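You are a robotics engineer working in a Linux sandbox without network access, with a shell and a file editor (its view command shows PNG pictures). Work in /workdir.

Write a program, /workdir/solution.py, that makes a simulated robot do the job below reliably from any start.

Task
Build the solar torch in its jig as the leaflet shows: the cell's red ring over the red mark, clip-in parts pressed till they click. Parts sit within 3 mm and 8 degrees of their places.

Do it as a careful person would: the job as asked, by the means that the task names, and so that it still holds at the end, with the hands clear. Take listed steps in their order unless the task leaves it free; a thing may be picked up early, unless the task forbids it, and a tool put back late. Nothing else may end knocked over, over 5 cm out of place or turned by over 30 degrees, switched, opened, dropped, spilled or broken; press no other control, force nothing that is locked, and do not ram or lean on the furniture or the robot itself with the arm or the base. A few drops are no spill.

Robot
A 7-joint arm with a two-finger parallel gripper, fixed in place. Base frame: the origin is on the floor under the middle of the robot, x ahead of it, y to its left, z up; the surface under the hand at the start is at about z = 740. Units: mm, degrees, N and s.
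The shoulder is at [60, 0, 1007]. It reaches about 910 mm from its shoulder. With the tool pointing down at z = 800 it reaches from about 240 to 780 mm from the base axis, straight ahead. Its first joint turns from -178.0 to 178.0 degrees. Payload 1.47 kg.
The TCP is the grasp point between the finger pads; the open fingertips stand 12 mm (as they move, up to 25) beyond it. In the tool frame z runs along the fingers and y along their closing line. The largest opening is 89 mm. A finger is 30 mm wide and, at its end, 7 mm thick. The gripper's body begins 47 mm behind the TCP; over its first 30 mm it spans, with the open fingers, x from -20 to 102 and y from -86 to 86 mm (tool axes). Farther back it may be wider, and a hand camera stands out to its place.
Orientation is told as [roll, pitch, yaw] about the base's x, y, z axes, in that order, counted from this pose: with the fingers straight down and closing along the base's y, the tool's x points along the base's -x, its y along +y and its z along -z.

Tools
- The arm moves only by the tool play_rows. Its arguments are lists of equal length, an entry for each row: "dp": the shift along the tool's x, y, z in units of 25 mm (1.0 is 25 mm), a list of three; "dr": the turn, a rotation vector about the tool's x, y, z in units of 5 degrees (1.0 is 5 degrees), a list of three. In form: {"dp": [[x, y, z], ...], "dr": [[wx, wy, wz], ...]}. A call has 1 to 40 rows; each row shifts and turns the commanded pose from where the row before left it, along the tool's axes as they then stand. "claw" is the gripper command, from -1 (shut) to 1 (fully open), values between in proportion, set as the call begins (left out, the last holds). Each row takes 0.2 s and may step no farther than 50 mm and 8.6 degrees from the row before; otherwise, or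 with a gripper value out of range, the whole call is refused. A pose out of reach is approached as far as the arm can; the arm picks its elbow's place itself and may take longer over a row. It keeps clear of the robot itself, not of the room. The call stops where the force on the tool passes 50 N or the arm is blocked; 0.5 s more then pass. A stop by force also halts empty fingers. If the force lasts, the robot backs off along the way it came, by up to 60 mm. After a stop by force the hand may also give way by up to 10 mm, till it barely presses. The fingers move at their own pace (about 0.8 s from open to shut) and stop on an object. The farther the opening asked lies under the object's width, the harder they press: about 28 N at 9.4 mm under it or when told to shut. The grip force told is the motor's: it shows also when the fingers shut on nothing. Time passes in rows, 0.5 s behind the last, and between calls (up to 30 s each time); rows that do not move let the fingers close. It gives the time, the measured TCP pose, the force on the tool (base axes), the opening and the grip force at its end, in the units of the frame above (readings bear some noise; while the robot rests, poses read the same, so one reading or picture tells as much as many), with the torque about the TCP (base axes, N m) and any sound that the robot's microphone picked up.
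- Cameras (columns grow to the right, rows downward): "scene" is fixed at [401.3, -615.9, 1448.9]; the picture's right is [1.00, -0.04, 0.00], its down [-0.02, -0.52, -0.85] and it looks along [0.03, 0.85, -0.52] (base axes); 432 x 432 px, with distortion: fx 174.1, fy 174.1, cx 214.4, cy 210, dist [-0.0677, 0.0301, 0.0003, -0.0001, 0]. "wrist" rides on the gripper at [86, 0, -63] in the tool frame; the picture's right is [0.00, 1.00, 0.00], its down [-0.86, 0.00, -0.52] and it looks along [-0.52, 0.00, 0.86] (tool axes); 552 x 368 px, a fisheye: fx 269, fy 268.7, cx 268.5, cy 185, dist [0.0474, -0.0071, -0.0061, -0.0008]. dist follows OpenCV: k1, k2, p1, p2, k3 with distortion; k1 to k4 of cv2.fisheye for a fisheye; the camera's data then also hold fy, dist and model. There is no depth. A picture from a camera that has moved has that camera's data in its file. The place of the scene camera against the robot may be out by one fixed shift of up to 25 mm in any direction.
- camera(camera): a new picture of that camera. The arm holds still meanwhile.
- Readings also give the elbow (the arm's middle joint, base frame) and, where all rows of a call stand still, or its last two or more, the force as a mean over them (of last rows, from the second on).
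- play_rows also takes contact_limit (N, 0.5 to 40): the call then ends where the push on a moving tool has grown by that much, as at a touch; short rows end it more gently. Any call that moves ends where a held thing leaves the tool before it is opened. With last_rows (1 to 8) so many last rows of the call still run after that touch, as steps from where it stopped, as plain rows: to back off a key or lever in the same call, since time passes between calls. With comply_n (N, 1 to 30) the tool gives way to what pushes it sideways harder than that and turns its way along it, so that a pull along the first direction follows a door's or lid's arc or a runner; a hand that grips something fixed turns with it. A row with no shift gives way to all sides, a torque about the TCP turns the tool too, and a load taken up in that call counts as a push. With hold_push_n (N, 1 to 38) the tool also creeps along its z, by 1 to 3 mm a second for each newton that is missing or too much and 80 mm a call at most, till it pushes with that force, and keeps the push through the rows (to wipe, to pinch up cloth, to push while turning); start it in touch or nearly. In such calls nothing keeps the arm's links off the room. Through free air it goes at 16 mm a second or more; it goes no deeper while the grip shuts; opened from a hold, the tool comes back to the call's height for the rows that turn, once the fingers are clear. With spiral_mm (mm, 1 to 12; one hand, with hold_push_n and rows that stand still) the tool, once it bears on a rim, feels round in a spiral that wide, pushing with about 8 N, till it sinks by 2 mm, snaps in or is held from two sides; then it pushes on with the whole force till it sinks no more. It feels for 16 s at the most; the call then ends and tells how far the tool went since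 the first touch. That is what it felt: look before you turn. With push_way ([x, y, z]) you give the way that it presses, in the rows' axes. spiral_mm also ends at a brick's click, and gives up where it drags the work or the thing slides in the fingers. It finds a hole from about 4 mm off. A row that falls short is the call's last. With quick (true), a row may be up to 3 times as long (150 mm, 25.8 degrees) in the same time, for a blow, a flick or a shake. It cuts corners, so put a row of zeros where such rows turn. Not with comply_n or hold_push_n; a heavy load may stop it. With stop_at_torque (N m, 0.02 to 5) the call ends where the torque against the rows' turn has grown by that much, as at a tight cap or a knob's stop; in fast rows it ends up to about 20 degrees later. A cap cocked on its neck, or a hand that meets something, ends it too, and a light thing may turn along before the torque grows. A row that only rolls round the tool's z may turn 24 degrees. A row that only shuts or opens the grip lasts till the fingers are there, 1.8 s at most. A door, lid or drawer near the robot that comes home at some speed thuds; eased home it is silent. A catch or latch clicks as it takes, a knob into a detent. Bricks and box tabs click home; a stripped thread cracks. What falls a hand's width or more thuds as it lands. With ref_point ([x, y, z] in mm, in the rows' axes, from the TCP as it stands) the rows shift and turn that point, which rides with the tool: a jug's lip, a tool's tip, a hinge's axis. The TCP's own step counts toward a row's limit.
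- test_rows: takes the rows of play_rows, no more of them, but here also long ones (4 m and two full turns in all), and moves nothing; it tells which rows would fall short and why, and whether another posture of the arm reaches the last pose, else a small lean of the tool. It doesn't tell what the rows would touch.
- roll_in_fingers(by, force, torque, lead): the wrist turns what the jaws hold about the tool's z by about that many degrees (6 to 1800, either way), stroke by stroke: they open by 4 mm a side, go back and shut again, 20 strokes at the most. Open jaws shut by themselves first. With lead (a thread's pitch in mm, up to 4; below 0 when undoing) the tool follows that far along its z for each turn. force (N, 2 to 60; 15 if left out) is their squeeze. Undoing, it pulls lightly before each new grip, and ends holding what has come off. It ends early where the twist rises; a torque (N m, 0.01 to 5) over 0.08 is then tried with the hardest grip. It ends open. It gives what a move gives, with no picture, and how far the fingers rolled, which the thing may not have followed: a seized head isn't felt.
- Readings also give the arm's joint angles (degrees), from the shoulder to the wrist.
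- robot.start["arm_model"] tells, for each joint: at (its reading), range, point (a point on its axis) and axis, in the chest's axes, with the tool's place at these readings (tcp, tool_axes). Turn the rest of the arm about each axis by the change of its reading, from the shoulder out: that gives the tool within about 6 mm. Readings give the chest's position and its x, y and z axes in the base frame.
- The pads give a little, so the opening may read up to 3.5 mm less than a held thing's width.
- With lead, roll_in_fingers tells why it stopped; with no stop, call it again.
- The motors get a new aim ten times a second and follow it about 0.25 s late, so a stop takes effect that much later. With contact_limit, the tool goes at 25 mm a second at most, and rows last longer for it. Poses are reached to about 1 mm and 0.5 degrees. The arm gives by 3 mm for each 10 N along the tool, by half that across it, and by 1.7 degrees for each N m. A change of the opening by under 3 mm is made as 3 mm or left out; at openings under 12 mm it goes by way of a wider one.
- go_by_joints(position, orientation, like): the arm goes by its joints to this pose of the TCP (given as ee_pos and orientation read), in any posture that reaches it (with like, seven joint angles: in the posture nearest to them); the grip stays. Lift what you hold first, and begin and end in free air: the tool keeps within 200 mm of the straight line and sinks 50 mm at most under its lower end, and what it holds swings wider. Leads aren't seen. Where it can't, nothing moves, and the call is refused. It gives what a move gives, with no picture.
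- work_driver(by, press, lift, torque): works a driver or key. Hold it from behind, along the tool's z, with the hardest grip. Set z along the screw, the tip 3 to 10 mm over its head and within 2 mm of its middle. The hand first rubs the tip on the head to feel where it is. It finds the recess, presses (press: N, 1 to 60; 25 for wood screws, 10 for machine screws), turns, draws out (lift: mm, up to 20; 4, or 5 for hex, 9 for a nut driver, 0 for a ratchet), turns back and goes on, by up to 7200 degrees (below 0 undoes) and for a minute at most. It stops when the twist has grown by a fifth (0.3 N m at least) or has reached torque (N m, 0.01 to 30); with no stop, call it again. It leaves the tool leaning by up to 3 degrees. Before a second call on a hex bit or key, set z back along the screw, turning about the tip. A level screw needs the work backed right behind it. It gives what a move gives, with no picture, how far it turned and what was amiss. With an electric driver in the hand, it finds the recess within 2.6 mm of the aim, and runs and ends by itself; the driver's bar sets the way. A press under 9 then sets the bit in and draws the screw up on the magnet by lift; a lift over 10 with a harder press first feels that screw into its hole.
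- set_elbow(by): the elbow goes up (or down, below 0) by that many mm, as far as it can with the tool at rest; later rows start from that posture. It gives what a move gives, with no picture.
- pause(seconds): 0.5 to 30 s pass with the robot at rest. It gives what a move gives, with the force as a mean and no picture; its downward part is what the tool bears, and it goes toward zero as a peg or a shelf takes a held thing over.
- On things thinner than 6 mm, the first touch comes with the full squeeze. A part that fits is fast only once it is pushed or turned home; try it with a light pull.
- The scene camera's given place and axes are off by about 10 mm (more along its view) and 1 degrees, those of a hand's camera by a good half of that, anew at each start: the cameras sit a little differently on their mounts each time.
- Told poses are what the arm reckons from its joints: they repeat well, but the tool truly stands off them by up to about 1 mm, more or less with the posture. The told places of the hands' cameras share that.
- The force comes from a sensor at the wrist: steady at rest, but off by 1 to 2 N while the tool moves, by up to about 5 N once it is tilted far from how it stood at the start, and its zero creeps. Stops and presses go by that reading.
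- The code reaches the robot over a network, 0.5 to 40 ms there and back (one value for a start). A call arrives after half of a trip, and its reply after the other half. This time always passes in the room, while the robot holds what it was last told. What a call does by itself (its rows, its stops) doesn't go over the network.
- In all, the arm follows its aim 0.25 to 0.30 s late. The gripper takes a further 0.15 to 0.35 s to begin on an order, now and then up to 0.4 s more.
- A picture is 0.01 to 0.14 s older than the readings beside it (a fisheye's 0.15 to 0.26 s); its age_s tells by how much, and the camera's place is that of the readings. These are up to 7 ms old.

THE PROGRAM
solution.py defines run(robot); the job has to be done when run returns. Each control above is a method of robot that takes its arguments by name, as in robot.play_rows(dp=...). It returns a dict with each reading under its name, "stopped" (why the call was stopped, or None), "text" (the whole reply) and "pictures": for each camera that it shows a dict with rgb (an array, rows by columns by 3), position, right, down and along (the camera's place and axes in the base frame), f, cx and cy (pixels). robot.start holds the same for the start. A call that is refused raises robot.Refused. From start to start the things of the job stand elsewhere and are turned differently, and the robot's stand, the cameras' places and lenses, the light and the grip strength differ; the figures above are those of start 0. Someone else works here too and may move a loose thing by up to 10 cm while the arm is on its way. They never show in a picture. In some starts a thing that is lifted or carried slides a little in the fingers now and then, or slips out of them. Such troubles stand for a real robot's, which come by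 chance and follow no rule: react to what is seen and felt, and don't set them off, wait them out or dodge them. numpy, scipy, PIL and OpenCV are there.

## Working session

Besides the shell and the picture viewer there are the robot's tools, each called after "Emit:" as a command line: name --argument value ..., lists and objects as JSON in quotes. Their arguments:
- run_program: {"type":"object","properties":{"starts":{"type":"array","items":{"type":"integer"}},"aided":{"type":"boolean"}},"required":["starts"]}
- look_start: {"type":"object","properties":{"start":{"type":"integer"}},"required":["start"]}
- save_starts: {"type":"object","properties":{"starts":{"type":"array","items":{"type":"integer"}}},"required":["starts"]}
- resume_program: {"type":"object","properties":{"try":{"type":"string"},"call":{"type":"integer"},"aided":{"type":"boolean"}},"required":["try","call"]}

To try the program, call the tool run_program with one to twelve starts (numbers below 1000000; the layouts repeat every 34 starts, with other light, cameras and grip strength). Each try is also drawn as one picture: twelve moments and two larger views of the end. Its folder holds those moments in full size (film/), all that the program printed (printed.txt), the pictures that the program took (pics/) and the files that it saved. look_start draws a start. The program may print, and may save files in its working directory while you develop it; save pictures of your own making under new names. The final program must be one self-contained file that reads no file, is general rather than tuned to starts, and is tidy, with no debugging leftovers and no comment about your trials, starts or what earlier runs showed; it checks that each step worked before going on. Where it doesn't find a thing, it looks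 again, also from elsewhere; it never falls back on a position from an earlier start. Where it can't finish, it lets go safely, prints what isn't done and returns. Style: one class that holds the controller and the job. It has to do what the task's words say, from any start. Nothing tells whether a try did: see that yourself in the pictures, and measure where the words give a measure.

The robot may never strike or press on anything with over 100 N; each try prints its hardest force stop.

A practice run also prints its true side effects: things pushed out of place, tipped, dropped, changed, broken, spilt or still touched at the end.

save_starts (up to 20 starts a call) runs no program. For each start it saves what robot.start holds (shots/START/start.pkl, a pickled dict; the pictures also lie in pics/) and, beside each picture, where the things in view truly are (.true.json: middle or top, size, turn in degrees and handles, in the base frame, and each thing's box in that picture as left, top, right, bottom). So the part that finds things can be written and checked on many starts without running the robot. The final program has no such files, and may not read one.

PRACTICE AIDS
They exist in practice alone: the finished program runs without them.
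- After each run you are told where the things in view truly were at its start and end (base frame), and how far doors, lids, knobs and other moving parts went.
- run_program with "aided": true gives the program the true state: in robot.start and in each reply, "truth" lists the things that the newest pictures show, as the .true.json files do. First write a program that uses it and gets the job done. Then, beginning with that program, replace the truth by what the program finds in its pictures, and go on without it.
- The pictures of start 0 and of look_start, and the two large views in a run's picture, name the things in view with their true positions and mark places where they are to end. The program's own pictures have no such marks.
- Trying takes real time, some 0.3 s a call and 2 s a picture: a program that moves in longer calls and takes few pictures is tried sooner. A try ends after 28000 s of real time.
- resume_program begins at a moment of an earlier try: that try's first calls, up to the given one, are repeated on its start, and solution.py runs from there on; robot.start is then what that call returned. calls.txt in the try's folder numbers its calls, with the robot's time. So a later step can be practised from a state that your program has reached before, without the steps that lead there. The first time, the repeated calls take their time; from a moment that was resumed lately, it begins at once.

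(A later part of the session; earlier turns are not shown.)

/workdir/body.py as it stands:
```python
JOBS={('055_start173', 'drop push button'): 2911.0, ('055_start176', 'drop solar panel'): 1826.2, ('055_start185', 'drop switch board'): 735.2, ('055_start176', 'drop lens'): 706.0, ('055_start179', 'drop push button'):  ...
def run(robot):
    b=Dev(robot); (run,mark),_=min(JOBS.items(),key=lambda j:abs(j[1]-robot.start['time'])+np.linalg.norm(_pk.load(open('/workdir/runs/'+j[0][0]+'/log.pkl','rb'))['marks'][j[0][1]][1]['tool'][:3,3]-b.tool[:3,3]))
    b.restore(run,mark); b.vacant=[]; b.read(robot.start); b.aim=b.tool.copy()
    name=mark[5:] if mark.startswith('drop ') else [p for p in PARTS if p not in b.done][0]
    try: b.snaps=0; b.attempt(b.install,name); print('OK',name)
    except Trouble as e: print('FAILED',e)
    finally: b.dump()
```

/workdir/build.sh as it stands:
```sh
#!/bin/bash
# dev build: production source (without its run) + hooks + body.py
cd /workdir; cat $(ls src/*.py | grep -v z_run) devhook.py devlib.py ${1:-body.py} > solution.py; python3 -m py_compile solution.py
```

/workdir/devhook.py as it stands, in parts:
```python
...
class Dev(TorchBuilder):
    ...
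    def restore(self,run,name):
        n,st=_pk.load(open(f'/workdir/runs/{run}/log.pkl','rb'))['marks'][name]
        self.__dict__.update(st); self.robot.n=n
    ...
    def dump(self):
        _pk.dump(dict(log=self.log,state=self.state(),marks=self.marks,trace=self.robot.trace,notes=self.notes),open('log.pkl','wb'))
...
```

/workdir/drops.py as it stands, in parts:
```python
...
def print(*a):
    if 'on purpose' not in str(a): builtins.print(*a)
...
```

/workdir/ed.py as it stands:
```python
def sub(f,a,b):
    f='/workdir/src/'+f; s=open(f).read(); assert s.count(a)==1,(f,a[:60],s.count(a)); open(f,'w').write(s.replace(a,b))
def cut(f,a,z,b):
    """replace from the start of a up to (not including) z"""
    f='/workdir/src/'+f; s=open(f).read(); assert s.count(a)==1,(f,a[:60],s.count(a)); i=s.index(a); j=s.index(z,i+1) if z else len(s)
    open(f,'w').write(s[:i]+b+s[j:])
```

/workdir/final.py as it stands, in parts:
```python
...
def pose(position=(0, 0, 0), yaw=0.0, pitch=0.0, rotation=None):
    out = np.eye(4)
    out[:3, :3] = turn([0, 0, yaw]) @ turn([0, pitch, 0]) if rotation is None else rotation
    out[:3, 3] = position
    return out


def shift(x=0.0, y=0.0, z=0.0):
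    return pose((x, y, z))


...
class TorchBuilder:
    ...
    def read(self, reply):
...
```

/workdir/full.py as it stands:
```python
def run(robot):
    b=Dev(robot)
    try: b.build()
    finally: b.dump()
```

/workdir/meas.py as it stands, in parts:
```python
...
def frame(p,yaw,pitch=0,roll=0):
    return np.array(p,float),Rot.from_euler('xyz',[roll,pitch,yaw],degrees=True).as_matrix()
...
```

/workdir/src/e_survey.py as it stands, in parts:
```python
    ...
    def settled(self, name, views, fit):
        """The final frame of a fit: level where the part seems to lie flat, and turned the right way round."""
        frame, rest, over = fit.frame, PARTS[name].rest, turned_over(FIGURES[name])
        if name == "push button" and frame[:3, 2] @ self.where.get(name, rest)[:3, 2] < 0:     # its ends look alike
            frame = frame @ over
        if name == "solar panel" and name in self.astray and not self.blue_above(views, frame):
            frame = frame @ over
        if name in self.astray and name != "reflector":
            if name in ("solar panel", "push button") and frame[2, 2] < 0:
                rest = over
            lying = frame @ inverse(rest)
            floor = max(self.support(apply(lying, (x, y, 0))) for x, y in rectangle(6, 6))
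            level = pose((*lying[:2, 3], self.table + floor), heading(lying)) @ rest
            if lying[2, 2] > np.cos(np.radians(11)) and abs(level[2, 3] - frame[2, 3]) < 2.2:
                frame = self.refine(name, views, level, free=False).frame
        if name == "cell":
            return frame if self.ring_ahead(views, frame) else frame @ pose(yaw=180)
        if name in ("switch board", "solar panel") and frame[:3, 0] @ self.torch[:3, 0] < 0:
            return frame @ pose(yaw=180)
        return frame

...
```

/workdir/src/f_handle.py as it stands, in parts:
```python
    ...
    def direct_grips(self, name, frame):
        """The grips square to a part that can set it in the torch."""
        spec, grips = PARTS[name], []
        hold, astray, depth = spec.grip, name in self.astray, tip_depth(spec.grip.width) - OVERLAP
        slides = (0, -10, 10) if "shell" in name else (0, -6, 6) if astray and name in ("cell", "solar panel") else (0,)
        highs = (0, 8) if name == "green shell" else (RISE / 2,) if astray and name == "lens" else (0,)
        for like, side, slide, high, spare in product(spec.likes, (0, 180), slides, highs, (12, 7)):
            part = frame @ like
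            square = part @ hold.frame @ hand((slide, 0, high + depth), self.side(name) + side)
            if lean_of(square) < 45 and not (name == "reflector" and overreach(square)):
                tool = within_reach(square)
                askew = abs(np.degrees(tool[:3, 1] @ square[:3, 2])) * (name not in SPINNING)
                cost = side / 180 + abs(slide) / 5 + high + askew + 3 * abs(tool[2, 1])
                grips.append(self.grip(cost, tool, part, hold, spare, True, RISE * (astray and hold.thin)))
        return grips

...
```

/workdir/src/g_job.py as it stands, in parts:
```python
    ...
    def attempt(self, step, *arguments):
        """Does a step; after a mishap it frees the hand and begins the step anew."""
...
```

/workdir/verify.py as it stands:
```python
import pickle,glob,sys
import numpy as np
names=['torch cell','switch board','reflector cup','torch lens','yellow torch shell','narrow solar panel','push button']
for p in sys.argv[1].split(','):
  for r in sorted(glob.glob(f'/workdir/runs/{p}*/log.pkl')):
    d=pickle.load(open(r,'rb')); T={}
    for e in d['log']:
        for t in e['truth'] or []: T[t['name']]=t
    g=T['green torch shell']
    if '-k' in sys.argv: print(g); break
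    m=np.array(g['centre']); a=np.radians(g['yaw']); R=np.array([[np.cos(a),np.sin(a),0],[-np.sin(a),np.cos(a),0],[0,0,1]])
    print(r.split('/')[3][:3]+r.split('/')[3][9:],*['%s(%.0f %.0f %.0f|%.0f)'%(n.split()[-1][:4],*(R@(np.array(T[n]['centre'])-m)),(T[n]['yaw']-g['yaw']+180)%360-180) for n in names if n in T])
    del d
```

Emit:
run_program --starts '[1000,1001,1002,1003,1004,1005,1006,1007,1008,1009,1010,1011]'

```text
start 1000: the program ran to its end; ended at 706 s after 353 calls; force stops 0; side effects: none; picture: runs/063_start1000/film.png
truly, at the start (base frame, mm): green torch shell middle [332.0, -490.0, 751.0], turned -73.0 degrees; switch board middle [115.0, -674.0, 769.0], turned 174.0 degrees; reflector cup middle [79.0, -518.0, 761.0], turned -5.0 degrees; torch lens middle [7.0, -655.0, 766.0], turned 174.0 degrees; torch cell middle [189.0, -637.0, 758.0], turned -6.0 degrees; yellow torch shell middle [-87.0, -593.0, 753.0], turned 90.0 degrees; narrow solar panel middle [184.0, -683.0, 764.0], turned 174.0 degrees; push button middle [34.0, -622.0, 759.0], turned -153.0 degrees; blue terminal block middle [-179.0, -502.0, 755.0], turned 180.0 degrees; yellow fuse middle [-229.0, -502.0, 755.0], turned 180.0 degrees; relay middle [-180.0, -557.0, 761.0], turned 180.0 degrees; green terminal block middle [-280.0, -502.0, 755.0], turned 0.0 degrees; grey terminal block middle [-229.0, -557.0, 755.0], turned 180.0 degrees; component holder middle [-230.0, -557.0, 746.0], turned -180.0 degrees; relay middle [-280.0, -557.0, 761.0], turned 0.0 degrees; capacitor middle [-180.0, -612.0, 765.0], turned -180.0 degrees
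truly, at the end (base frame, mm): green torch shell middle [127.0, -507.0, 768.0], turned -180.0 degrees; yellow torch shell middle [127.0, -507.0, 793.0], turned -180.0 degrees; narrow solar panel middle [164.0, -507.0, 799.0], turned -180.0 degrees; push button middle [113.0, -507.0, 802.0], turned 117.0 degrees; torch parts holder middle [112.0, -653.0, 759.0], turned 174.0 degrees; torch leaflet middle [105.0, -837.0, 873.0], turned -177.0 degrees; blue terminal block middle [-179.0, -502.0, 755.0], turned 180.0 degrees; relay middle [-180.0, -557.0, 761.0], turned 180.0 degrees; mirror disc middle [436.0, -472.0, 748.0], turned -180.0 degrees; capacitor middle [-180.0, -612.0, 765.0], turned -180.0 degrees; light bar middle [454.0, -567.0, 769.0], turned -180.0 degrees; thumb bolt middle [451.0, -673.0, 814.0], turned -180.0 degrees; grey terminal block middle [-229.0, -557.0, 755.0], turned 180.0 degrees; component holder middle [-230.0, -557.0, 746.0], turned -180.0 degrees; light bar middle [496.0, -567.0, 769.0], turned -180.0 degrees; capacitor middle [-230.0, -612.0, 765.0], turned 0.0 degrees
The torch is built.

start 1001: the program ran to its end; ended at 628 s after 316 calls; force stops 0; side effects: none; picture: runs/063_start1001/film.png
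truly, at the start (base frame, mm): green torch shell middle [148.0, -450.0, 751.0], turned -54.0 degrees; switch board middle [27.0, -694.0, 769.0], turned -179.0 degrees; reflector cup middle [45.0, -596.0, 753.0], turned -104.0 degrees; torch lens middle [-82.0, -687.0, 766.0], turned -179.0 degrees; torch cell middle [96.0, -648.0, 758.0], turned 1.0 degrees; yellow torch shell middle [-171.0, -626.0, 753.0], turned -112.0 degrees; narrow solar panel middle [97.0, -695.0, 764.0], turned -179.0 degrees; push button middle [152.0, -584.0, 745.0], turned 75.0 degrees; mirror disc middle [336.0, -472.0, 748.0], turned -180.0 degrees; thumb bolt middle [351.0, -673.0, 814.0], turned -180.0 degrees; lantern globe middle [418.0, -472.0, 777.0], turned 180.0 degrees; light bar middle [354.0, -567.0, 769.0], turned -180.0 degrees; light bar middle [396.0, -567.0, 769.0], turned -180.0 degrees; thumb bolt middle [403.0, -673.0, 814.0], turned -180.0 degrees; light bar middle [438.0, -567.0, 769.0], turned -180.0 degrees; light bar holder middle [417.0, -567.0, 749.0], turned -180.0 degrees
truly, at the end (base frame, mm): green torch shell middle [28.0, -508.0, 768.0], turned -180.0 degrees; yellow torch shell middle [28.0, -508.0, 793.0], turned -179.0 degrees; narrow solar panel middle [65.0, -507.0, 799.0], turned -179.0 degrees; push button middle [14.0, -508.0, 802.0], turned -30.0 degrees; torch parts holder middle [21.0, -674.0, 759.0], turned -179.0 degrees; torch leaflet middle [-4.0, -834.0, 873.0], turned -180.0 degrees; blue terminal block middle [-279.0, -502.0, 755.0], turned 180.0 degrees; relay middle [-280.0, -557.0, 761.0], turned 180.0 degrees; mirror disc middle [336.0, -472.0, 748.0], turned -180.0 degrees; capacitor middle [-280.0, -612.0, 765.0], turned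 -180.0 degrees; light bar middle [354.0, -567.0, 769.0], turned -180.0 degrees; thumb bolt middle [351.0, -673.0, 814.0], turned -180.0 degrees; grey terminal block middle [-329.0, -557.0, 755.0], turned 180.0 degrees; light bar middle [396.0, -567.0, 769.0], turned -180.0 degrees; component holder middle [-330.0, -557.0, 746.0], turned -180.0 degrees; capacitor middle [-330.0, -612.0, 765.0], turned 0.0 degrees
The torch is built.

start 1002: the program ran to its end; ended at 686 s after 335 calls; force stops 0; side effects: none; picture: runs/063_start1002/film.png
truly, at the start (base frame, mm): green torch shell middle [322.0, -611.0, 751.0], turned -90.0 degrees; switch board middle [147.0, -694.0, 769.0], turned 176.0 degrees; reflector cup middle [70.0, -572.0, 753.0], turned -140.0 degrees; torch lens middle [39.0, -679.0, 766.0], turned 176.0 degrees; torch cell middle [220.0, -655.0, 758.0], turned -4.0 degrees; yellow torch shell middle [-2.0, -499.0, 753.0], turned -74.0 degrees; narrow solar panel middle [217.0, -701.0, 764.0], turned 176.0 degrees; push button middle [376.0, -624.0, 745.0], turned 35.0 degrees; mirror disc middle [486.0, -472.0, 748.0], turned -180.0 degrees; lantern globe middle [568.0, -472.0, 777.0], turned 180.0 degrees; light bar middle [504.0, -567.0, 769.0], turned -180.0 degrees; light bar middle [546.0, -567.0, 769.0], turned -180.0 degrees; lamp core middle [643.0, -472.0, 759.0], turned -172.0 degrees; light bar middle [588.0, -567.0, 769.0], turned -180.0 degrees; light bar holder middle [567.0, -567.0, 749.0], turned -180.0 degrees
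truly, at the end (base frame, mm): yellow torch shell middle [177.0, -507.0, 793.0], turned 180.0 degrees; narrow solar panel middle [214.0, -507.0, 799.0], turned -180.0 degrees; push button middle [162.0, -507.0, 802.0], turned -83.0 degrees; torch parts holder middle [143.0, -674.0, 759.0], turned 176.0 degrees; blue terminal block middle [-129.0, -502.0, 755.0], turned 180.0 degrees; relay middle [-130.0, -557.0, 761.0], turned 180.0 degrees; mirror disc middle [486.0, -472.0, 748.0], turned -180.0 degrees; torch leaflet middle [108.0, -849.0, 873.0], turned -180.0 degrees; capacitor middle [-130.0, -612.0, 765.0], turned -180.0 degrees; light bar middle [504.0, -567.0, 769.0], turned -180.0 degrees; thumb bolt middle [501.0, -673.0, 814.0], turned -180.0 degrees; yellow fuse middle [-179.0, -502.0, 755.0], turned 180.0 degrees; grey terminal block middle [-179.0, -557.0, 755.0], turned 180.0 degrees; light bar middle [546.0, -567.0, 769.0], turned -180.0 degrees; component holder middle [-180.0, -557.0, 746.0], turned -180.0 degrees; capacitor middle [-180.0, -612.0, 765.0], turned 0.0 degrees
The torch is built.

start 1003: the program ran to its end; ended at 605 s after 305 calls; force stops 0; side effects: none; picture: runs/063_start1003/film.png
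truly, at the start (base frame, mm): green torch shell middle [625.0, 167.0, 751.0], turned 29.0 degrees; switch board middle [725.0, -39.0, 769.0], turned -91.0 degrees; reflector cup middle [663.0, -262.0, 753.0], turned -158.0 degrees; torch lens middle [714.0, -148.0, 766.0], turned -91.0 degrees; torch cell middle [682.0, 32.0, 758.0], turned 89.0 degrees; yellow torch shell middle [528.0, -200.0, 753.0], turned -39.0 degrees; narrow solar panel middle [729.0, 31.0, 764.0], turned -91.0 degrees; push button middle [743.0, -78.0, 759.0], turned -114.0 degrees; lantern globe middle [522.0, 368.0, 777.0], turned -90.0 degrees; mirror disc middle [522.0, 286.0, 748.0], turned -90.0 degrees; light bar middle [617.0, 304.0, 769.0], turned -90.0 degrees; light bar middle [617.0, 346.0, 769.0], turned -90.0 degrees; lamp core middle [522.0, 443.0, 759.0], turned -82.0 degrees; thumb bolt middle [723.0, 301.0, 814.0], turned -90.0 degrees; light bar middle [617.0, 388.0, 769.0], turned -90.0 degrees; thumb bolt middle [723.0, 353.0, 814.0], turned -90.0 degrees
truly, at the end (base frame, mm): green torch shell middle [556.0, -23.0, 768.0], turned -91.0 degrees; torch lens middle [556.0, -98.0, 780.0], turned 89.0 degrees; yellow torch shell middle [556.0, -23.0, 793.0], turned -91.0 degrees; narrow solar panel middle [557.0, 14.0, 799.0], turned -90.0 degrees; push button middle [556.0, -37.0, 802.0], turned -54.0 degrees; torch parts holder middle [705.0, -43.0, 759.0], turned -91.0 degrees; torch leaflet middle [894.0, -59.0, 873.0], turned -88.0 degrees; blue terminal block middle [552.0, -329.0, 755.0], turned -90.0 degrees; relay middle [607.0, -330.0, 761.0], turned -90.0 degrees; mirror disc middle [522.0, 286.0, 748.0], turned -90.0 degrees; capacitor middle [662.0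, -330.0, 765.0], turned -90.0 degrees; light bar middle [617.0, 304.0, 769.0], turned -90.0 degrees; thumb bolt middle [723.0, 301.0, 814.0], turned -90.0 degrees; grey terminal block middle [607.0, -379.0, 755.0], turned -90.0 degrees; light bar middle [617.0, 346.0, 769.0], turned -90.0 degrees; component holder middle [607.0, -380.0, 746.0], turned -90.0 degrees
The torch is built.

start 1004: the program ran to its end; ended at 708 s after 345 calls; force stops 0; side effects: none; picture: runs/063_start1004/film.png
truly, at the start (base frame, mm): green torch shell middle [534.0, 248.0, 751.0], turned -3.0 degrees; switch board middle [697.0, 74.0, 769.0], turned -87.0 degrees; reflector cup middle [567.0, 105.0, 761.0], turned -110.0 degrees; torch lens middle [693.0, -35.0, 766.0], turned -87.0 degrees; torch cell middle [649.0, 142.0, 758.0], turned 93.0 degrees; yellow torch shell middle [521.0, -119.0, 753.0], turned -17.0 degrees; narrow solar panel middle [696.0, 144.0, 764.0], turned -87.0 degrees; torch parts holder middle [677.0, 68.0, 759.0], turned -87.0 degrees; mirror disc middle [522.0, 386.0, 748.0], turned -90.0 degrees; blue terminal block middle [552.0, -229.0, 755.0], turned -90.0 degrees; relay middle [607.0, -229.0, 761.0], turned -90.0 degrees; light bar middle [617.0, 405.0, 769.0], turned -90.0 degrees; capacitor middle [662.0, -229.0, 765.0], turned -90.0 degrees; yellow fuse middle [552.0, -279.0, 755.0], turned -90.0 degrees; lantern globe middle [522.0, 468.0, 777.0], turned -90.0 degrees
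truly, at the end (base frame, mm): green torch shell middle [557.0, 78.0, 768.0], turned -90.0 degrees; torch lens middle [557.0, 3.0, 780.0], turned 90.0 degrees; yellow torch shell middle [557.0, 78.0, 793.0], turned -89.0 degrees; narrow solar panel middle [556.0, 115.0, 799.0], turned -89.0 degrees; push button middle [557.0, 64.0, 802.0], turned 103.0 degrees; torch parts holder middle [677.0, 68.0, 759.0], turned -87.0 degrees; torch leaflet middle [868.0, 98.0, 873.0], turned -86.0 degrees; blue terminal block middle [552.0, -229.0, 755.0], turned -90.0 degrees; relay middle [607.0, -229.0, 761.0], turned -90.0 degrees; mirror disc middle [522.0, 386.0, 748.0], turned -90.0 degrees; capacitor middle [662.0, -229.0, 765.0], turned -90.0 degrees; light bar middle [617.0, 405.0, 769.0], turned -90.0 degrees; thumb bolt middle [723.0, 402.0, 814.0], turned -90.0 degrees; grey terminal block middle [607.0, -279.0, 755.0], turned -90.0 degrees; light bar middle [617.0, 447.0, 769.0], turned -90.0 degrees; component holder middle [607.0, -279.0, 746.0], turned -90.0 degrees
The torch is built.

start 1005: the program ran to its end; ended at 736 s after 369 calls; force stops 0; side effects: none; picture: runs/063_start1005/film.png
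truly, at the start (base frame, mm): green torch shell middle [551.0, 391.0, 751.0], turned 16.0 degrees; switch board middle [701.0, 178.0, 769.0], turned -90.0 degrees; reflector cup middle [560.0, -51.0, 753.0], turned -116.0 degrees; torch lens middle [694.0, 68.0, 766.0], turned -90.0 degrees; torch cell middle [657.0, 247.0, 758.0], turned 90.0 degrees; yellow torch shell middle [607.0, 6.0, 753.0], turned 3.0 degrees; narrow solar panel middle [703.0, 248.0, 764.0], turned -90.0 degrees; push button middle [593.0, 101.0, 753.0], turned -150.0 degrees; blue terminal block middle [552.0, -129.0, 755.0], turned -90.0 degrees; yellow fuse middle [552.0, -179.0, 755.0], turned -90.0 degrees; relay middle [607.0, -129.0, 761.0], turned -90.0 degrees; green terminal block middle [552.0, -229.0, 755.0], turned 90.0 degrees; grey terminal block middle [607.0, -179.0, 755.0], turned -90.0 degrees; component holder middle [607.0, -179.0, 746.0], turned -90.0 degrees; relay middle [607.0, -229.0, 761.0], turned 90.0 degrees; capacitor middle [662.0, -129.0, 765.0], turned -90.0 degrees
truly, at the end (base frame, mm): green torch shell middle [558.0, 177.0, 768.0], turned -90.0 degrees; yellow torch shell middle [558.0, 177.0, 793.0], turned -90.0 degrees; narrow solar panel middle [558.0, 214.0, 799.0], turned -90.0 degrees; push button middle [558.0, 163.0, 802.0], turned -168.0 degrees; torch parts holder middle [682.0, 172.0, 759.0], turned -90.0 degrees; torch leaflet middle [879.0, 230.0, 873.0], turned -89.0 degrees; blue terminal block middle [552.0, -129.0, 755.0], turned -90.0 degrees; relay middle [607.0, -129.0, 761.0], turned -90.0 degrees; mirror disc middle [522.0, 486.0, 748.0], turned -90.0 degrees; light bar middle [617.0, 505.0, 769.0], turned -90.0 degrees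; thumb bolt middle [723.0, 502.0, 814.0], turned -90.0 degrees; light bar middle [617.0, 547.0, 769.0], turned -90.0 degrees; component holder middle [607.0, -179.0, 746.0], turned -90.0 degrees; capacitor middle [662.0, -179.0, 765.0], turned 90.0 degrees; lantern globe middle [522.0, 568.0, 777.0], turned -90.0 degrees; thumb bolt middle [723.0, 554.0, 814.0], turned -90.0 degrees
Trying again: the fingers did not get hold of the push button.
The torch is built.

start 1006: the program ran to its end; ended at 672 s after 335 calls; force stops 0; side effects: none; picture: runs/063_start1006/film.png
truly, at the start (base frame, mm): green torch shell middle [634.0, 159.0, 751.0], turned 2.0 degrees; switch board middle [769.0, -70.0, 769.0], turned -92.0 degrees; reflector cup middle [661.0, 6.0, 753.0], turned -45.0 degrees; torch lens middle [758.0, -179.0, 766.0], turned -92.0 degrees; torch cell middle [727.0, 1.0, 758.0], turned 88.0 degrees; yellow torch shell middle [451.0, -119.0, 753.0], turned -6.0 degrees; narrow solar panel middle [773.0, 0.0, 764.0], turned -92.0 degrees; push button middle [700.0, 78.0, 745.0], turned -171.0 degrees; blue terminal block middle [602.0, -329.0, 755.0], turned -90.0 degrees; yellow fuse middle [602.0, -379.0, 755.0], turned -90.0 degrees; relay middle [657.0, -329.0, 761.0], turned -90.0 degrees; green terminal block middle [602.0, -429.0, 755.0], turned 90.0 degrees; grey terminal block middle [657.0, -379.0, 755.0], turned -90.0 degrees; component holder middle [657.0, -379.0, 746.0], turned -90.0 degrees; relay middle [657.0, -429.0, 761.0], turned 90.0 degrees; capacitor middle [712.0, -329.0, 765.0], turned -90.0 degrees
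truly, at the end (base frame, mm): green torch shell middle [607.0, -23.0, 768.0], turned -89.0 degrees; yellow torch shell middle [608.0, -23.0, 793.0], turned -89.0 degrees; narrow solar panel middle [607.0, 14.0, 798.0], turned -88.0 degrees; push button middle [608.0, -37.0, 802.0], turned 100.0 degrees; torch parts holder middle [749.0, -75.0, 759.0], turned -92.0 degrees; torch leaflet middle [935.0, -15.0, 873.0], turned -93.0 degrees; mirror disc middle [572.0, 286.0, 748.0], turned -90.0 degrees; light bar middle [667.0, 305.0, 769.0], turned -90.0 degrees; thumb bolt middle [773.0, 302.0, 814.0], turned -90.0 degrees; component holder middle [657.0, -379.0, 746.0], turned -90.0 degrees; light bar middle [667.0, 347.0, 769.0], turned -90.0 degrees; lantern globe middle [572.0, 368.0, 777.0], turned -90.0 degrees; thumb bolt middle [773.0, 354.0, 814.0], turned -90.0 degrees; light bar holder middle [667.0, 368.0, 749.0], turned -90.0 degrees; light bar middle [667.0, 389.0, 769.0], turned -90.0 degrees
The torch is built.

start 1007: the program ran to its end; ended at 770 s after 380 calls; force stops 0; side effects: none; picture: runs/063_start1007/film.png
truly, at the start (base frame, mm): green torch shell middle [393.0, -569.0, 751.0], turned -107.0 degrees; switch board middle [173.0, -643.0, 769.0], turned 175.0 degrees; reflector cup middle [51.0, -558.0, 753.0], turned 170.0 degrees; torch lens middle [65.0, -625.0, 766.0], turned 175.0 degrees; torch cell middle [247.0, -605.0, 758.0], turned -5.0 degrees; yellow torch shell middle [-37.0, -614.0, 753.0], turned -97.0 degrees; narrow solar panel middle [243.0, -651.0, 764.0], turned 175.0 degrees; push button middle [109.0, -641.0, 760.0], turned -115.0 degrees; blue terminal block middle [-129.0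, -502.0, 755.0], turned 180.0 degrees; relay middle [-130.0, -557.0, 761.0], turned 180.0 degrees; yellow fuse middle [-179.0, -502.0, 755.0], turned 180.0 degrees; capacitor middle [-130.0, -612.0, 765.0], turned -180.0 degrees; grey terminal block middle [-179.0, -557.0, 755.0], turned 180.0 degrees; component holder middle [-180.0, -557.0, 746.0], turned -180.0 degrees; green terminal block middle [-230.0, -502.0, 755.0], turned 0.0 degrees; torch parts holder middle [170.0, -622.0, 759.0], turned 175.0 degrees
truly, at the end (base frame, mm): yellow torch shell middle [177.0, -507.0, 793.0], turned -180.0 degrees; narrow solar panel middle [214.0, -507.0, 799.0], turned -180.0 degrees; push button middle [162.0, -507.0, 802.0], turned 154.0 degrees; torch parts holder middle [170.0, -623.0, 759.0], turned 175.0 degrees; torch leaflet middle [147.0, -825.0, 873.0], turned -177.0 degrees; blue terminal block middle [-129.0, -502.0, 755.0], turned 180.0 degrees; relay middle [-130.0, -557.0, 761.0], turned 180.0 degrees; mirror disc middle [486.0, -472.0, 748.0], turned -180.0 degrees; capacitor middle [-130.0, -612.0, 765.0], turned -180.0 degrees; light bar middle [504.0, -567.0, 769.0], turned -180.0 degrees; thumb bolt middle [501.0, -673.0, 814.0], turned -180.0 degrees; grey terminal block middle [-179.0, -557.0, 755.0], turned 180.0 degrees; light bar middle [546.0, -567.0, 769.0], turned -180.0 degrees; component holder middle [-180.0, -557.0, 746.0], turned -180.0 degrees; capacitor middle [-180.0, -612.0, 765.0], turned 0.0 degrees; lantern globe middle [568.0, -472.0, 777.0], turned 180.0 degrees
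The torch is built.

start 1008: the program ran to its end; ended at 680 s after 353 calls; force stops 0; side effects: none; picture: runs/063_start1008/film.png
truly, at the start (base frame, mm): green torch shell middle [607.0, 341.0, 751.0], turned 14.0 degrees; switch board middle [756.0, 133.0, 769.0], turned -88.0 degrees; reflector cup middle [671.0, 84.0, 757.0], turned 154.0 degrees; torch lens middle [751.0, 24.0, 766.0], turned -88.0 degrees; torch cell middle [710.0, 202.0, 758.0], turned 92.0 degrees; yellow torch shell middle [584.0, -44.0, 753.0], turned 1.0 degrees; narrow solar panel middle [756.0, 203.0, 764.0], turned -88.0 degrees; push button middle [713.0, -77.0, 745.0], turned -71.0 degrees; mirror disc middle [572.0, 436.0, 748.0], turned -90.0 degrees; torch parts holder middle [736.0, 128.0, 759.0], turned -88.0 degrees; lantern globe middle [572.0, 518.0, 777.0], turned -90.0 degrees; light bar middle [667.0, 455.0, 769.0], turned -90.0 degrees; light bar middle [667.0, 497.0, 769.0], turned -90.0 degrees; thumb bolt middle [773.0, 452.0, 814.0], turned -90.0 degrees; light bar holder middle [667.0, 518.0, 749.0], turned -90.0 degrees
truly, at the end (base frame, mm): green torch shell middle [608.0, 128.0, 768.0], turned -90.0 degrees; torch lens middle [608.0, 52.0, 780.0], turned -90.0 degrees; yellow torch shell middle [608.0, 128.0, 793.0], turned -90.0 degrees; narrow solar panel middle [608.0, 165.0, 799.0], turned -90.0 degrees; push button middle [608.0, 113.0, 802.0], turned -163.0 degrees; torch parts holder middle [736.0, 128.0, 759.0], turned -88.0 degrees; blue terminal block middle [602.0, -179.0, 755.0], turned -90.0 degrees; torch leaflet middle [943.0, 64.0, 873.0], turned -90.0 degrees; relay middle [657.0, -179.0, 761.0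], turned -90.0 degrees; mirror disc middle [572.0, 436.0, 748.0], turned -90.0 degrees; capacitor middle [712.0, -179.0, 765.0], turned -90.0 degrees; light bar middle [667.0, 455.0, 769.0], turned -90.0 degrees; thumb bolt middle [773.0, 452.0, 814.0], turned -90.0 degrees; yellow fuse middle [602.0, -229.0, 755.0], turned -90.0 degrees; grey terminal block middle [657.0, -229.0, 755.0], turned -90.0 degrees; light bar middle [667.0, 497.0, 769.0], turned -90.0 degrees
The torch is built.

start 1009: the program ran to its end; ended at 755 s after 379 calls; force stops 0; side effects: none; picture: runs/063_start1009/film.png
truly, at the start (base frame, mm): green torch shell middle [237.0, -568.0, 751.0], turned -104.0 degrees; switch board middle [24.0, -678.0, 769.0], turned -171.0 degrees; reflector cup middle [109.0, -451.0, 753.0], turned 9.0 degrees; torch lens middle [-85.0, -688.0, 766.0], turned -171.0 degrees; torch cell middle [86.0, -623.0, 758.0], turned 9.0 degrees; yellow torch shell middle [-179.0, -631.0, 753.0], turned 100.0 degrees; narrow solar panel middle [93.0, -669.0, 764.0], turned -171.0 degrees; push button middle [-72.0, -534.0, 753.0], turned -105.0 degrees; blue terminal block middle [-279.0, -502.0, 755.0], turned 180.0 degrees; yellow fuse middle [-329.0, -502.0, 755.0], turned 180.0 degrees; relay middle [-280.0, -557.0, 761.0], turned 180.0 degrees; green terminal block middle [-380.0, -502.0, 755.0], turned 0.0 degrees; grey terminal block middle [-329.0, -557.0, 755.0], turned 180.0 degrees; component holder middle [-330.0, -557.0, 746.0], turned -180.0 degrees; capacitor middle [-280.0, -612.0, 765.0], turned -180.0 degrees; relay middle [-380.0, -557.0, 761.0], turned 0.0 degrees
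truly, at the end (base frame, mm): green torch shell middle [28.0, -507.0, 768.0], turned 180.0 degrees; yellow torch shell middle [28.0, -507.0, 793.0], turned 180.0 degrees; narrow solar panel middle [65.0, -507.0, 799.0], turned -180.0 degrees; push button middle [14.0, -507.0, 802.0], turned 89.0 degrees; torch parts holder middle [16.0, -659.0, 759.0], turned -171.0 degrees; torch leaflet middle [45.0, -847.0, 873.0], turned 179.0 degrees; blue terminal block middle [-279.0, -502.0, 755.0], turned 180.0 degrees; relay middle [-280.0, -557.0, 761.0], turned 180.0 degrees; mirror disc middle [336.0, -472.0, 748.0], turned -180.0 degrees; capacitor middle [-280.0, -612.0, 765.0], turned -180.0 degrees; light bar middle [354.0, -567.0, 769.0], turned -180.0 degrees; thumb bolt middle [351.0, -673.0, 814.0], turned -180.0 degrees; grey terminal block middle [-329.0, -557.0, 755.0], turned 180.0 degrees; light bar middle [396.0, -567.0, 769.0], turned -180.0 degrees; component holder middle [-330.0, -557.0, 746.0], turned -180.0 degrees; capacitor middle [-330.0, -612.0, 765.0], turned 0.0 degrees
The torch is built.

start 1010: the program ran to its end; ended at 709 s after 358 calls; force stops 0; side effects: none; picture: runs/063_start1010/film.png
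truly, at the start (base frame, mm): green torch shell middle [532.0, 304.0, 751.0], turned -3.0 degrees; switch board middle [717.0, 69.0, 769.0], turned -101.0 degrees; reflector cup middle [614.0, -27.0, 753.0], turned -109.0 degrees; torch cell middle [687.0, 146.0, 758.0], turned 79.0 degrees; yellow torch shell middle [533.0, -125.0, 753.0], turned -178.0 degrees; narrow solar panel middle [733.0, 137.0, 764.0], turned -101.0 degrees; push button middle [519.0, 129.0, 753.0], turned 82.0 degrees; mirror disc middle [522.0, 386.0, 748.0], turned -90.0 degrees; lantern globe middle [522.0, 468.0, 777.0], turned -90.0 degrees; light bar middle [617.0, 405.0, 769.0], turned -90.0 degrees; light bar middle [617.0, 447.0, 769.0], turned -90.0 degrees; torch parts holder middle [696.0, 68.0, 759.0], turned -101.0 degrees; light bar holder middle [617.0, 468.0, 749.0], turned -90.0 degrees; light bar middle [617.0, 489.0, 769.0], turned -90.0 degrees; lamp core middle [522.0, 543.0, 759.0], turned -82.0 degrees
truly, at the end (base frame, mm): green torch shell middle [558.0, 77.0, 768.0], turned -90.0 degrees; yellow torch shell middle [558.0, 77.0, 793.0], turned -89.0 degrees; narrow solar panel middle [557.0, 114.0, 799.0], turned -89.0 degrees; push button middle [558.0, 63.0, 802.0], turned -126.0 degrees; torch parts holder middle [696.0, 68.0, 759.0], turned -101.0 degrees; torch leaflet middle [890.0, 113.0, 873.0], turned -92.0 degrees; blue terminal block middle [552.0, -229.0, 755.0], turned -90.0 degrees; relay middle [607.0, -229.0, 761.0], turned -90.0 degrees; mirror disc middle [522.0, 386.0, 748.0], turned -90.0 degrees; capacitor middle [662.0, -229.0, 765.0], turned -90.0 degrees; light bar middle [617.0, 405.0, 769.0], turned -90.0 degrees; thumb bolt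 middle [723.0, 402.0, 814.0], turned -90.0 degrees; light bar middle [617.0, 447.0, 769.0], turned -90.0 degrees; component holder middle [607.0, -279.0, 746.0], turned -90.0 degrees; capacitor middle [662.0, -279.0, 765.0], turned 90.0 degrees; lantern globe middle [522.0, 468.0, 777.0], turned -90.0 degrees
The torch is built.

start 1011: the program ran to its end; ended at 1537 s after 771 calls; force stops 0; side effects: none; picture: runs/063_start1011/film.png
truly, at the start (base frame, mm): green torch shell middle [620.0, 406.0, 751.0], turned -5.0 degrees; switch board middle [741.0, 183.0, 769.0], turned -91.0 degrees; reflector cup middle [589.0, 209.0, 761.0], turned 22.0 degrees; torch lens middle [731.0, 74.0, 766.0], turned -91.0 degrees; torch cell middle [697.0, 254.0, 758.0], turned 89.0 degrees; yellow torch shell middle [692.0, -25.0, 753.0], turned -21.0 degrees; narrow solar panel middle [744.0, 253.0, 764.0], turned -91.0 degrees; push button middle [790.0, 148.0, 745.0], turned 5.0 degrees; torch parts holder middle [720.0, 178.0, 759.0], turned -91.0 degrees; blue terminal block middle [602.0, -129.0, 755.0], turned -90.0 degrees; relay middle [657.0, -129.0, 761.0], turned -90.0 degrees; yellow fuse middle [602.0, -179.0, 755.0], turned -90.0 degrees; capacitor middle [712.0, -129.0, 765.0], turned -90.0 degrees; grey terminal block middle [657.0, -179.0, 755.0], turned -90.0 degrees; component holder middle [657.0, -179.0, 746.0], turned -90.0 degrees
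truly, at the end (base frame, mm): green torch shell middle [607.0, 178.0, 768.0], turned -90.0 degrees; yellow torch shell middle [607.0, 178.0, 793.0], turned -90.0 degrees; narrow solar panel middle [663.0, 226.0, 741.0], turned -91.0 degrees; push button middle [790.0, 148.0, 745.0], turned 5.0 degrees; torch parts holder middle [720.0, 178.0, 759.0], turned -91.0 degrees; torch leaflet middle [933.0, 157.0, 873.0], turned -90.0 degrees; thumb bolt middle [773.0, 502.0, 814.0], turned -90.0 degrees; light bar middle [667.0, 505.0, 769.0], turned -90.0 degrees; mirror disc middle [572.0, 486.0, 748.0], turned -90.0 degrees; thumb bolt middle [773.0, 554.0, 814.0], turned -90.0 degrees; light bar middle [667.0, 547.0, 769.0], turned -90.0 degrees; light bar holder middle [667.0, 568.0, 749.0], turned -90.0 degrees; lantern globe middle [572.0, 568.0, 777.0], turned -90.0 degrees; light bar middle [667.0, 589.0, 769.0], turned -90.0 degrees; bolt holder middle [772.0, 578.0, 756.0], turned -90.0 degrees; relay middle [657.0, -129.0, 761.0], turned -90.0 degrees
Trying again: the switch board has slipped.
Trying again: stopped in row 21: the held thing left the tool; the commanded pose is now the measured one.
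Trying again: stopped in row 8: the held thing left the tool; the commanded pose is now the measured one.
Trying again: the fingers did not get hold of the solar panel.
Trying again: the fingers did not get hold of the solar panel.
Trying again: the fingers did not get hold of the solar panel.
Trying again: the fingers did not get hold of the solar panel.
Trying again: the fingers did not get hold of the solar panel.
Trying again: the fingers did not get hold of the solar panel.
Trying again: the fingers did not get hold of the solar panel.
Trying again: the fingers did not get hold of the solar panel.
Trying again: the fingers have no room at the solar panel.
Trying again: the fingers did not get hold of the solar panel.
Trying again: the fingers have no room at the solar panel.
Stopped: a step failed again and again. Not fitted: solar panel, push button.
```

```bash
cd /workdir && cp solution.py final_063.py; python3 verify.py 054 056 | grep -o "^[0-9]*\|lens([^)]*)" | paste - - | tr '\n' ';'; ls runs/063_start1011 runs/063_start1011/pics | head -20; ls runs/063_start1011/pics | wc -l; tail -5 runs/063_start1011/calls.txt; ls runs/063_start1011/pics | tail -4
```

```text
054145	lens(76 -0 12|179);054158	lens(75 -0 12|-180);054162	lens(75 -1 12|-180);054163	lens(75 -0 12|-180);054164	lens(76 0 12|-180);054165	lens(77 1 12|-180);054166	lens(75 -0 12|-180);054167	lens(76 1 12|-180);054168	lens(76 -1 12|-1);054169	lens(76 -1 12|-180);runs/063_start1011:
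calls.txt
film
film.png
pics
printed.txt
solution.py

runs/063_start1011/pics:
000_scene.json
000_scene.png
000_wrist.json
000_wrist.png
004_wrist.json
004_wrist.png
007_wrist.json
007_wrist.png
009_wrist.json
009_wrist.png
012_wrist.json
284
767 1531.2 s test_rows
768 1531.7 s test_rows
769 1534.1 s test_rows
770 1534.6 s test_rows
771 1537.4 s play_rows
826_wrist.json
826_wrist.png
828_wrist.json
828_wrist.png
```

View /workdir/runs/063_start1011/film.png

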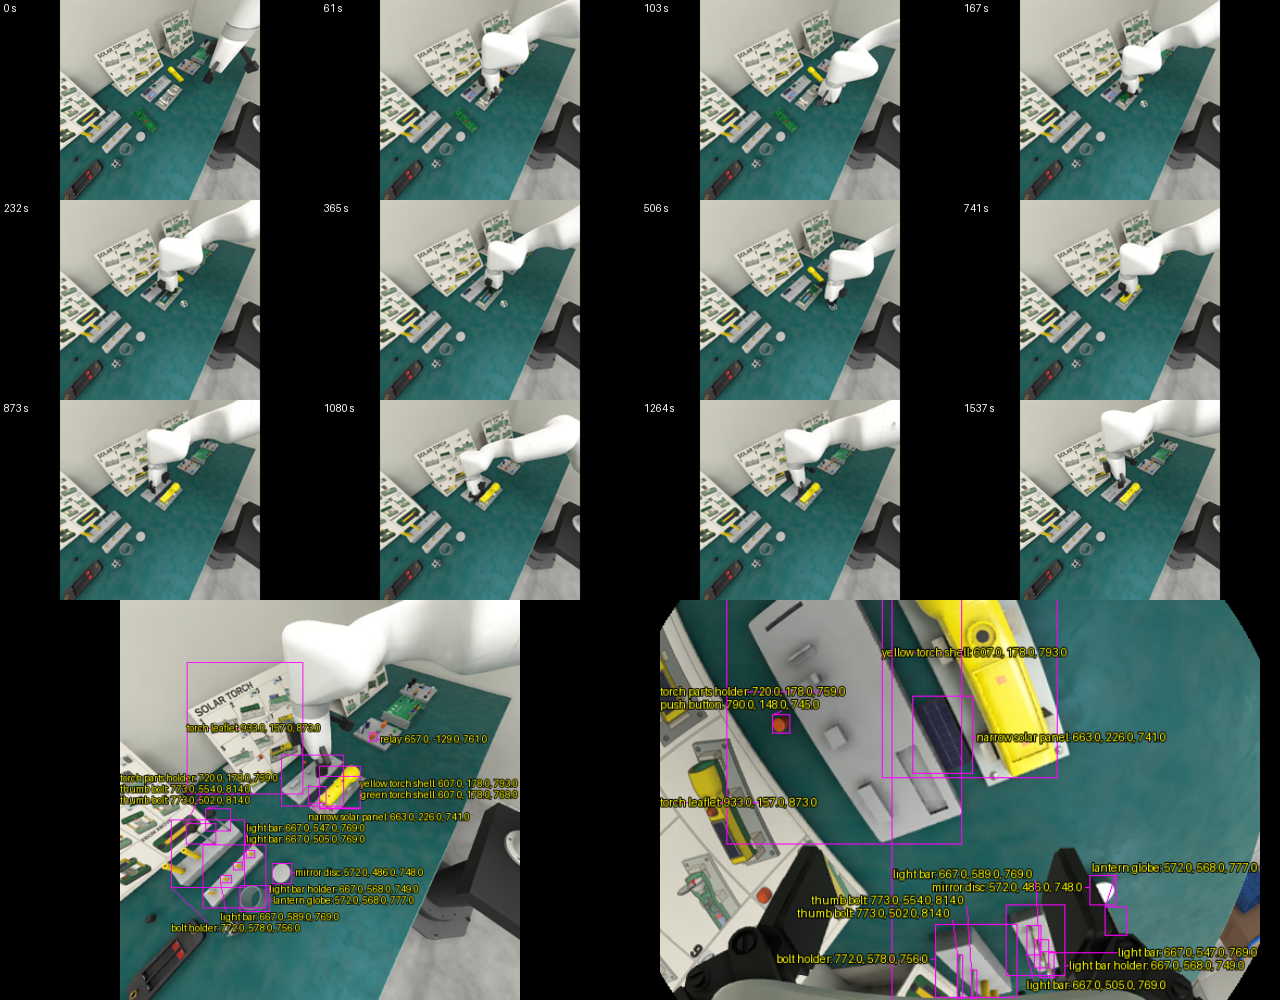

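```bash
cd /workdir && PYTHONPATH=. python3 - <<'EOF'
from ed import *
sub('f_handle.py','''                cost = side / 180 + abs(slide) / 5 + high + askew + 3 * abs(tool[2, 1])
''','''                flips = name == "lens" and like[0, 0] < 0
                cost = side / 180 + abs(slide) / 5 + high + askew + 3 * abs(tool[2, 1]) + 15 * flips
''')
sub('e_survey.py','''        if name in ("switch board", "solar panel") and frame[:3, 0] @ self.torch[:3, 0] < 0:
            return frame @ pose(yaw=180)
''','''        before = self.where.get(name, self.torch) if name == "lens" else self.torch
        if name in ("switch board", "lens", "solar panel") and frame[:3, 0] @ before[:3, 0] < 0:
            return frame @ pose(yaw=180)
''')
EOF
./build.sh full.py; grep -n "lost the\|left the tool" runs/063_start1011/calls.txt | head; sed -n '440,470p' runs/063_start1011/calls.txt | tr '\n' ';'
```

```text
440 843.1 s play_rows;441 844.8 s play_rows;442 846.5 s play_rows;443 848.2 s play_rows;444 850.0 s play_rows;445 851.9 s play_rows;446 853.7 s play_rows;447 854.8 s play_rows;448 856.1 s play_rows;449 857.4 s play_rows;450 858.4 s play_rows;451 859.5 s play_rows;452 862.6 s play_rows;453 863.7 s play_rows;454 868.5 s play_rows;455 868.5 s camera;456 873.0 s play_rows;457 873.0 s camera;458 877.5 s play_rows;459 877.5 s camera;460 886.1 s play_rows;461 886.1 s camera;462 890.6 s play_rows;463 890.6 s camera;464 895.2 s play_rows;465 895.2 s camera;466 903.3 s test_rows;467 904.9 s test_rows;468 905.1 s test_rows;469 906.6 s test_rows;470 908.1 s test_rows;
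```

Emit:
run_program --starts '[1011]' --aided true

```text
start 1011: the program ran to its end; ended at 1090 s after 554 calls; force stops 0; side effects: none; picture: runs/064_start1011/film.png
truly, at the start (base frame, mm): green torch shell middle [620.0, 406.0, 751.0], turned -5.0 degrees; switch board middle [741.0, 183.0, 769.0], turned -91.0 degrees; reflector cup middle [589.0, 209.0, 761.0], turned 22.0 degrees; torch lens middle [731.0, 74.0, 766.0], turned -91.0 degrees; torch cell middle [697.0, 254.0, 758.0], turned 89.0 degrees; yellow torch shell middle [692.0, -25.0, 753.0], turned -21.0 degrees; narrow solar panel middle [744.0, 253.0, 764.0], turned -91.0 degrees; push button middle [790.0, 148.0, 745.0], turned 5.0 degrees; torch parts holder middle [720.0, 178.0, 759.0], turned -91.0 degrees; blue terminal block middle [602.0, -129.0, 755.0], turned -90.0 degrees; relay middle [657.0, -129.0, 761.0], turned -90.0 degrees; yellow fuse middle [602.0, -179.0, 755.0], turned -90.0 degrees; capacitor middle [712.0, -129.0, 765.0], turned -90.0 degrees; grey terminal block middle [657.0, -179.0, 755.0], turned -90.0 degrees; component holder middle [657.0, -179.0, 746.0], turned -90.0 degrees
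truly, at the end (base frame, mm): green torch shell middle [606.0, 178.0, 768.0], turned -90.0 degrees; yellow torch shell middle [606.0, 178.0, 793.0], turned -90.0 degrees; narrow solar panel middle [606.0, 215.0, 799.0], turned -90.0 degrees; push button middle [606.0, 163.0, 802.0], turned 109.0 degrees; torch parts holder middle [720.0, 178.0, 759.0], turned -91.0 degrees; torch leaflet middle [933.0, 157.0, 873.0], turned -90.0 degrees; blue terminal block middle [602.0, -129.0, 755.0], turned -90.0 degrees; relay middle [657.0, -129.0, 761.0], turned -90.0 degrees; mirror disc middle [572.0, 486.0, 748.0], turned -90.0 degrees; light bar middle [667.0, 505.0, 769.0], turned -90.0 degrees; thumb bolt middle [773.0, 502.0, 814.0], turned -90.0 degrees; grey terminal block middle [657.0, -179.0, 755.0], turned -90.0 degrees; component holder middle [657.0, -179.0, 746.0], turned -90.0 degrees; light bar middle [667.0, 547.0, 769.0], turned -90.0 degrees; lantern globe middle [572.0, 568.0, 777.0], turned -90.0 degrees; thumb bolt middle [773.0, 554.0, 814.0], turned -90.0 degrees
Trying again: the fingers did not get hold of the solar panel.
Trying again: stopped in row 9: the held thing left the tool; the commanded pose is now the measured one.
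The torch is built.
```

```bash
cd /workdir && python3 verify.py 064 | cut -c1-200; cat > b1011.py <<'EOF'
def run(robot):
    b=Dev(robot); b.restore('064_start1011','yellow shell'); b.robot.n=453; b.vacant=[]; b.read(robot.start); b.aim=b.tool.copy(); b.opening=22
    name='solar panel'; b.astray.add(name); b.taken.add(name); b.where[name]=b.jig@shift(-50,55,0)
    try: b.snaps=0; b.attempt(b.install,name); print('OK',name)
    except Trouble as e: print('FAILED',e)
    finally: b.dump()
EOF
./build.sh b1011.py
```

```text
0641011 cell(-40 0 6|0) boar(14 1 18|1) cup(57 -0 12|0) lens(76 -0 12|0) shel(0 0 25|0) pane(-37 0 31|0) butt(15 -0 34|-161)
```

Emit:
resume_program --try "063_start1011" --call 453 --aided true

```text
start 1011: the program ran to its end; ended at 1672 s after 366 calls; force stops 0; side effects: none; picture: runs/065_start1011/film.png
truly, at the start (base frame, mm): green torch shell middle [620.0, 406.0, 751.0], turned -5.0 degrees; switch board middle [741.0, 183.0, 769.0], turned -91.0 degrees; reflector cup middle [589.0, 209.0, 761.0], turned 22.0 degrees; torch lens middle [731.0, 74.0, 766.0], turned -91.0 degrees; torch cell middle [697.0, 254.0, 758.0], turned 89.0 degrees; yellow torch shell middle [692.0, -25.0, 753.0], turned -21.0 degrees; narrow solar panel middle [744.0, 253.0, 764.0], turned -91.0 degrees; push button middle [790.0, 148.0, 745.0], turned 5.0 degrees; torch parts holder middle [720.0, 178.0, 759.0], turned -91.0 degrees; blue terminal block middle [602.0, -129.0, 755.0], turned -90.0 degrees; relay middle [657.0, -129.0, 761.0], turned -90.0 degrees; yellow fuse middle [602.0, -179.0, 755.0], turned -90.0 degrees; capacitor middle [712.0, -129.0, 765.0], turned -90.0 degrees; grey terminal block middle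 [657.0, -179.0, 755.0], turned -90.0 degrees; component holder middle [657.0, -179.0, 746.0], turned -90.0 degrees
truly, at the end (base frame, mm): green torch shell middle [607.0, 178.0, 768.0], turned -90.0 degrees; yellow torch shell middle [607.0, 178.0, 793.0], turned -90.0 degrees; narrow solar panel middle [663.0, 226.0, 741.0], turned -91.0 degrees; push button middle [790.0, 148.0, 745.0], turned 5.0 degrees; torch parts holder middle [720.0, 178.0, 759.0], turned -91.0 degrees; torch leaflet middle [933.0, 157.0, 873.0], turned -90.0 degrees; light bar middle [667.0, 505.0, 769.0], turned -90.0 degrees; thumb bolt middle [773.0, 502.0, 814.0], turned -90.0 degrees; mirror disc middle [572.0, 486.0, 748.0], turned -90.0 degrees; light bar middle [667.0, 547.0, 769.0], turned -90.0 degrees; thumb bolt middle [773.0, 554.0, 814.0], turned -90.0 degrees; light bar holder middle [667.0, 568.0, 749.0], turned -90.0 degrees; lantern globe middle [572.0, 568.0, 777.0], turned -90.0 degrees; light bar middle [667.0, 589.0, 769.0], turned -90.0 degrees; bolt holder middle [772.0, 578.0, 756.0], turned -90.0 degrees; relay middle [657.0, -129.0, 761.0], turned -90.0 degrees
Trying again: the fingers did not get hold of the solar panel.
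Trying again: the fingers did not get hold of the solar panel.
Trying again: the fingers did not get hold of the solar panel.
Trying again: the fingers did not get hold of the solar panel.
Trying again: the fingers did not get hold of the solar panel.
Trying again: the fingers did not get hold of the solar panel.
Trying again: the fingers did not get hold of the solar panel.
Trying again: the fingers did not get hold of the solar panel.
Trying again: the fingers did not get hold of the solar panel.
Trying again: the fingers have no room at the solar panel.
Trying again: the fingers have no room at the solar panel.
Trying again: the fingers have no room at the solar panel.
FAILED a step failed again and again
```

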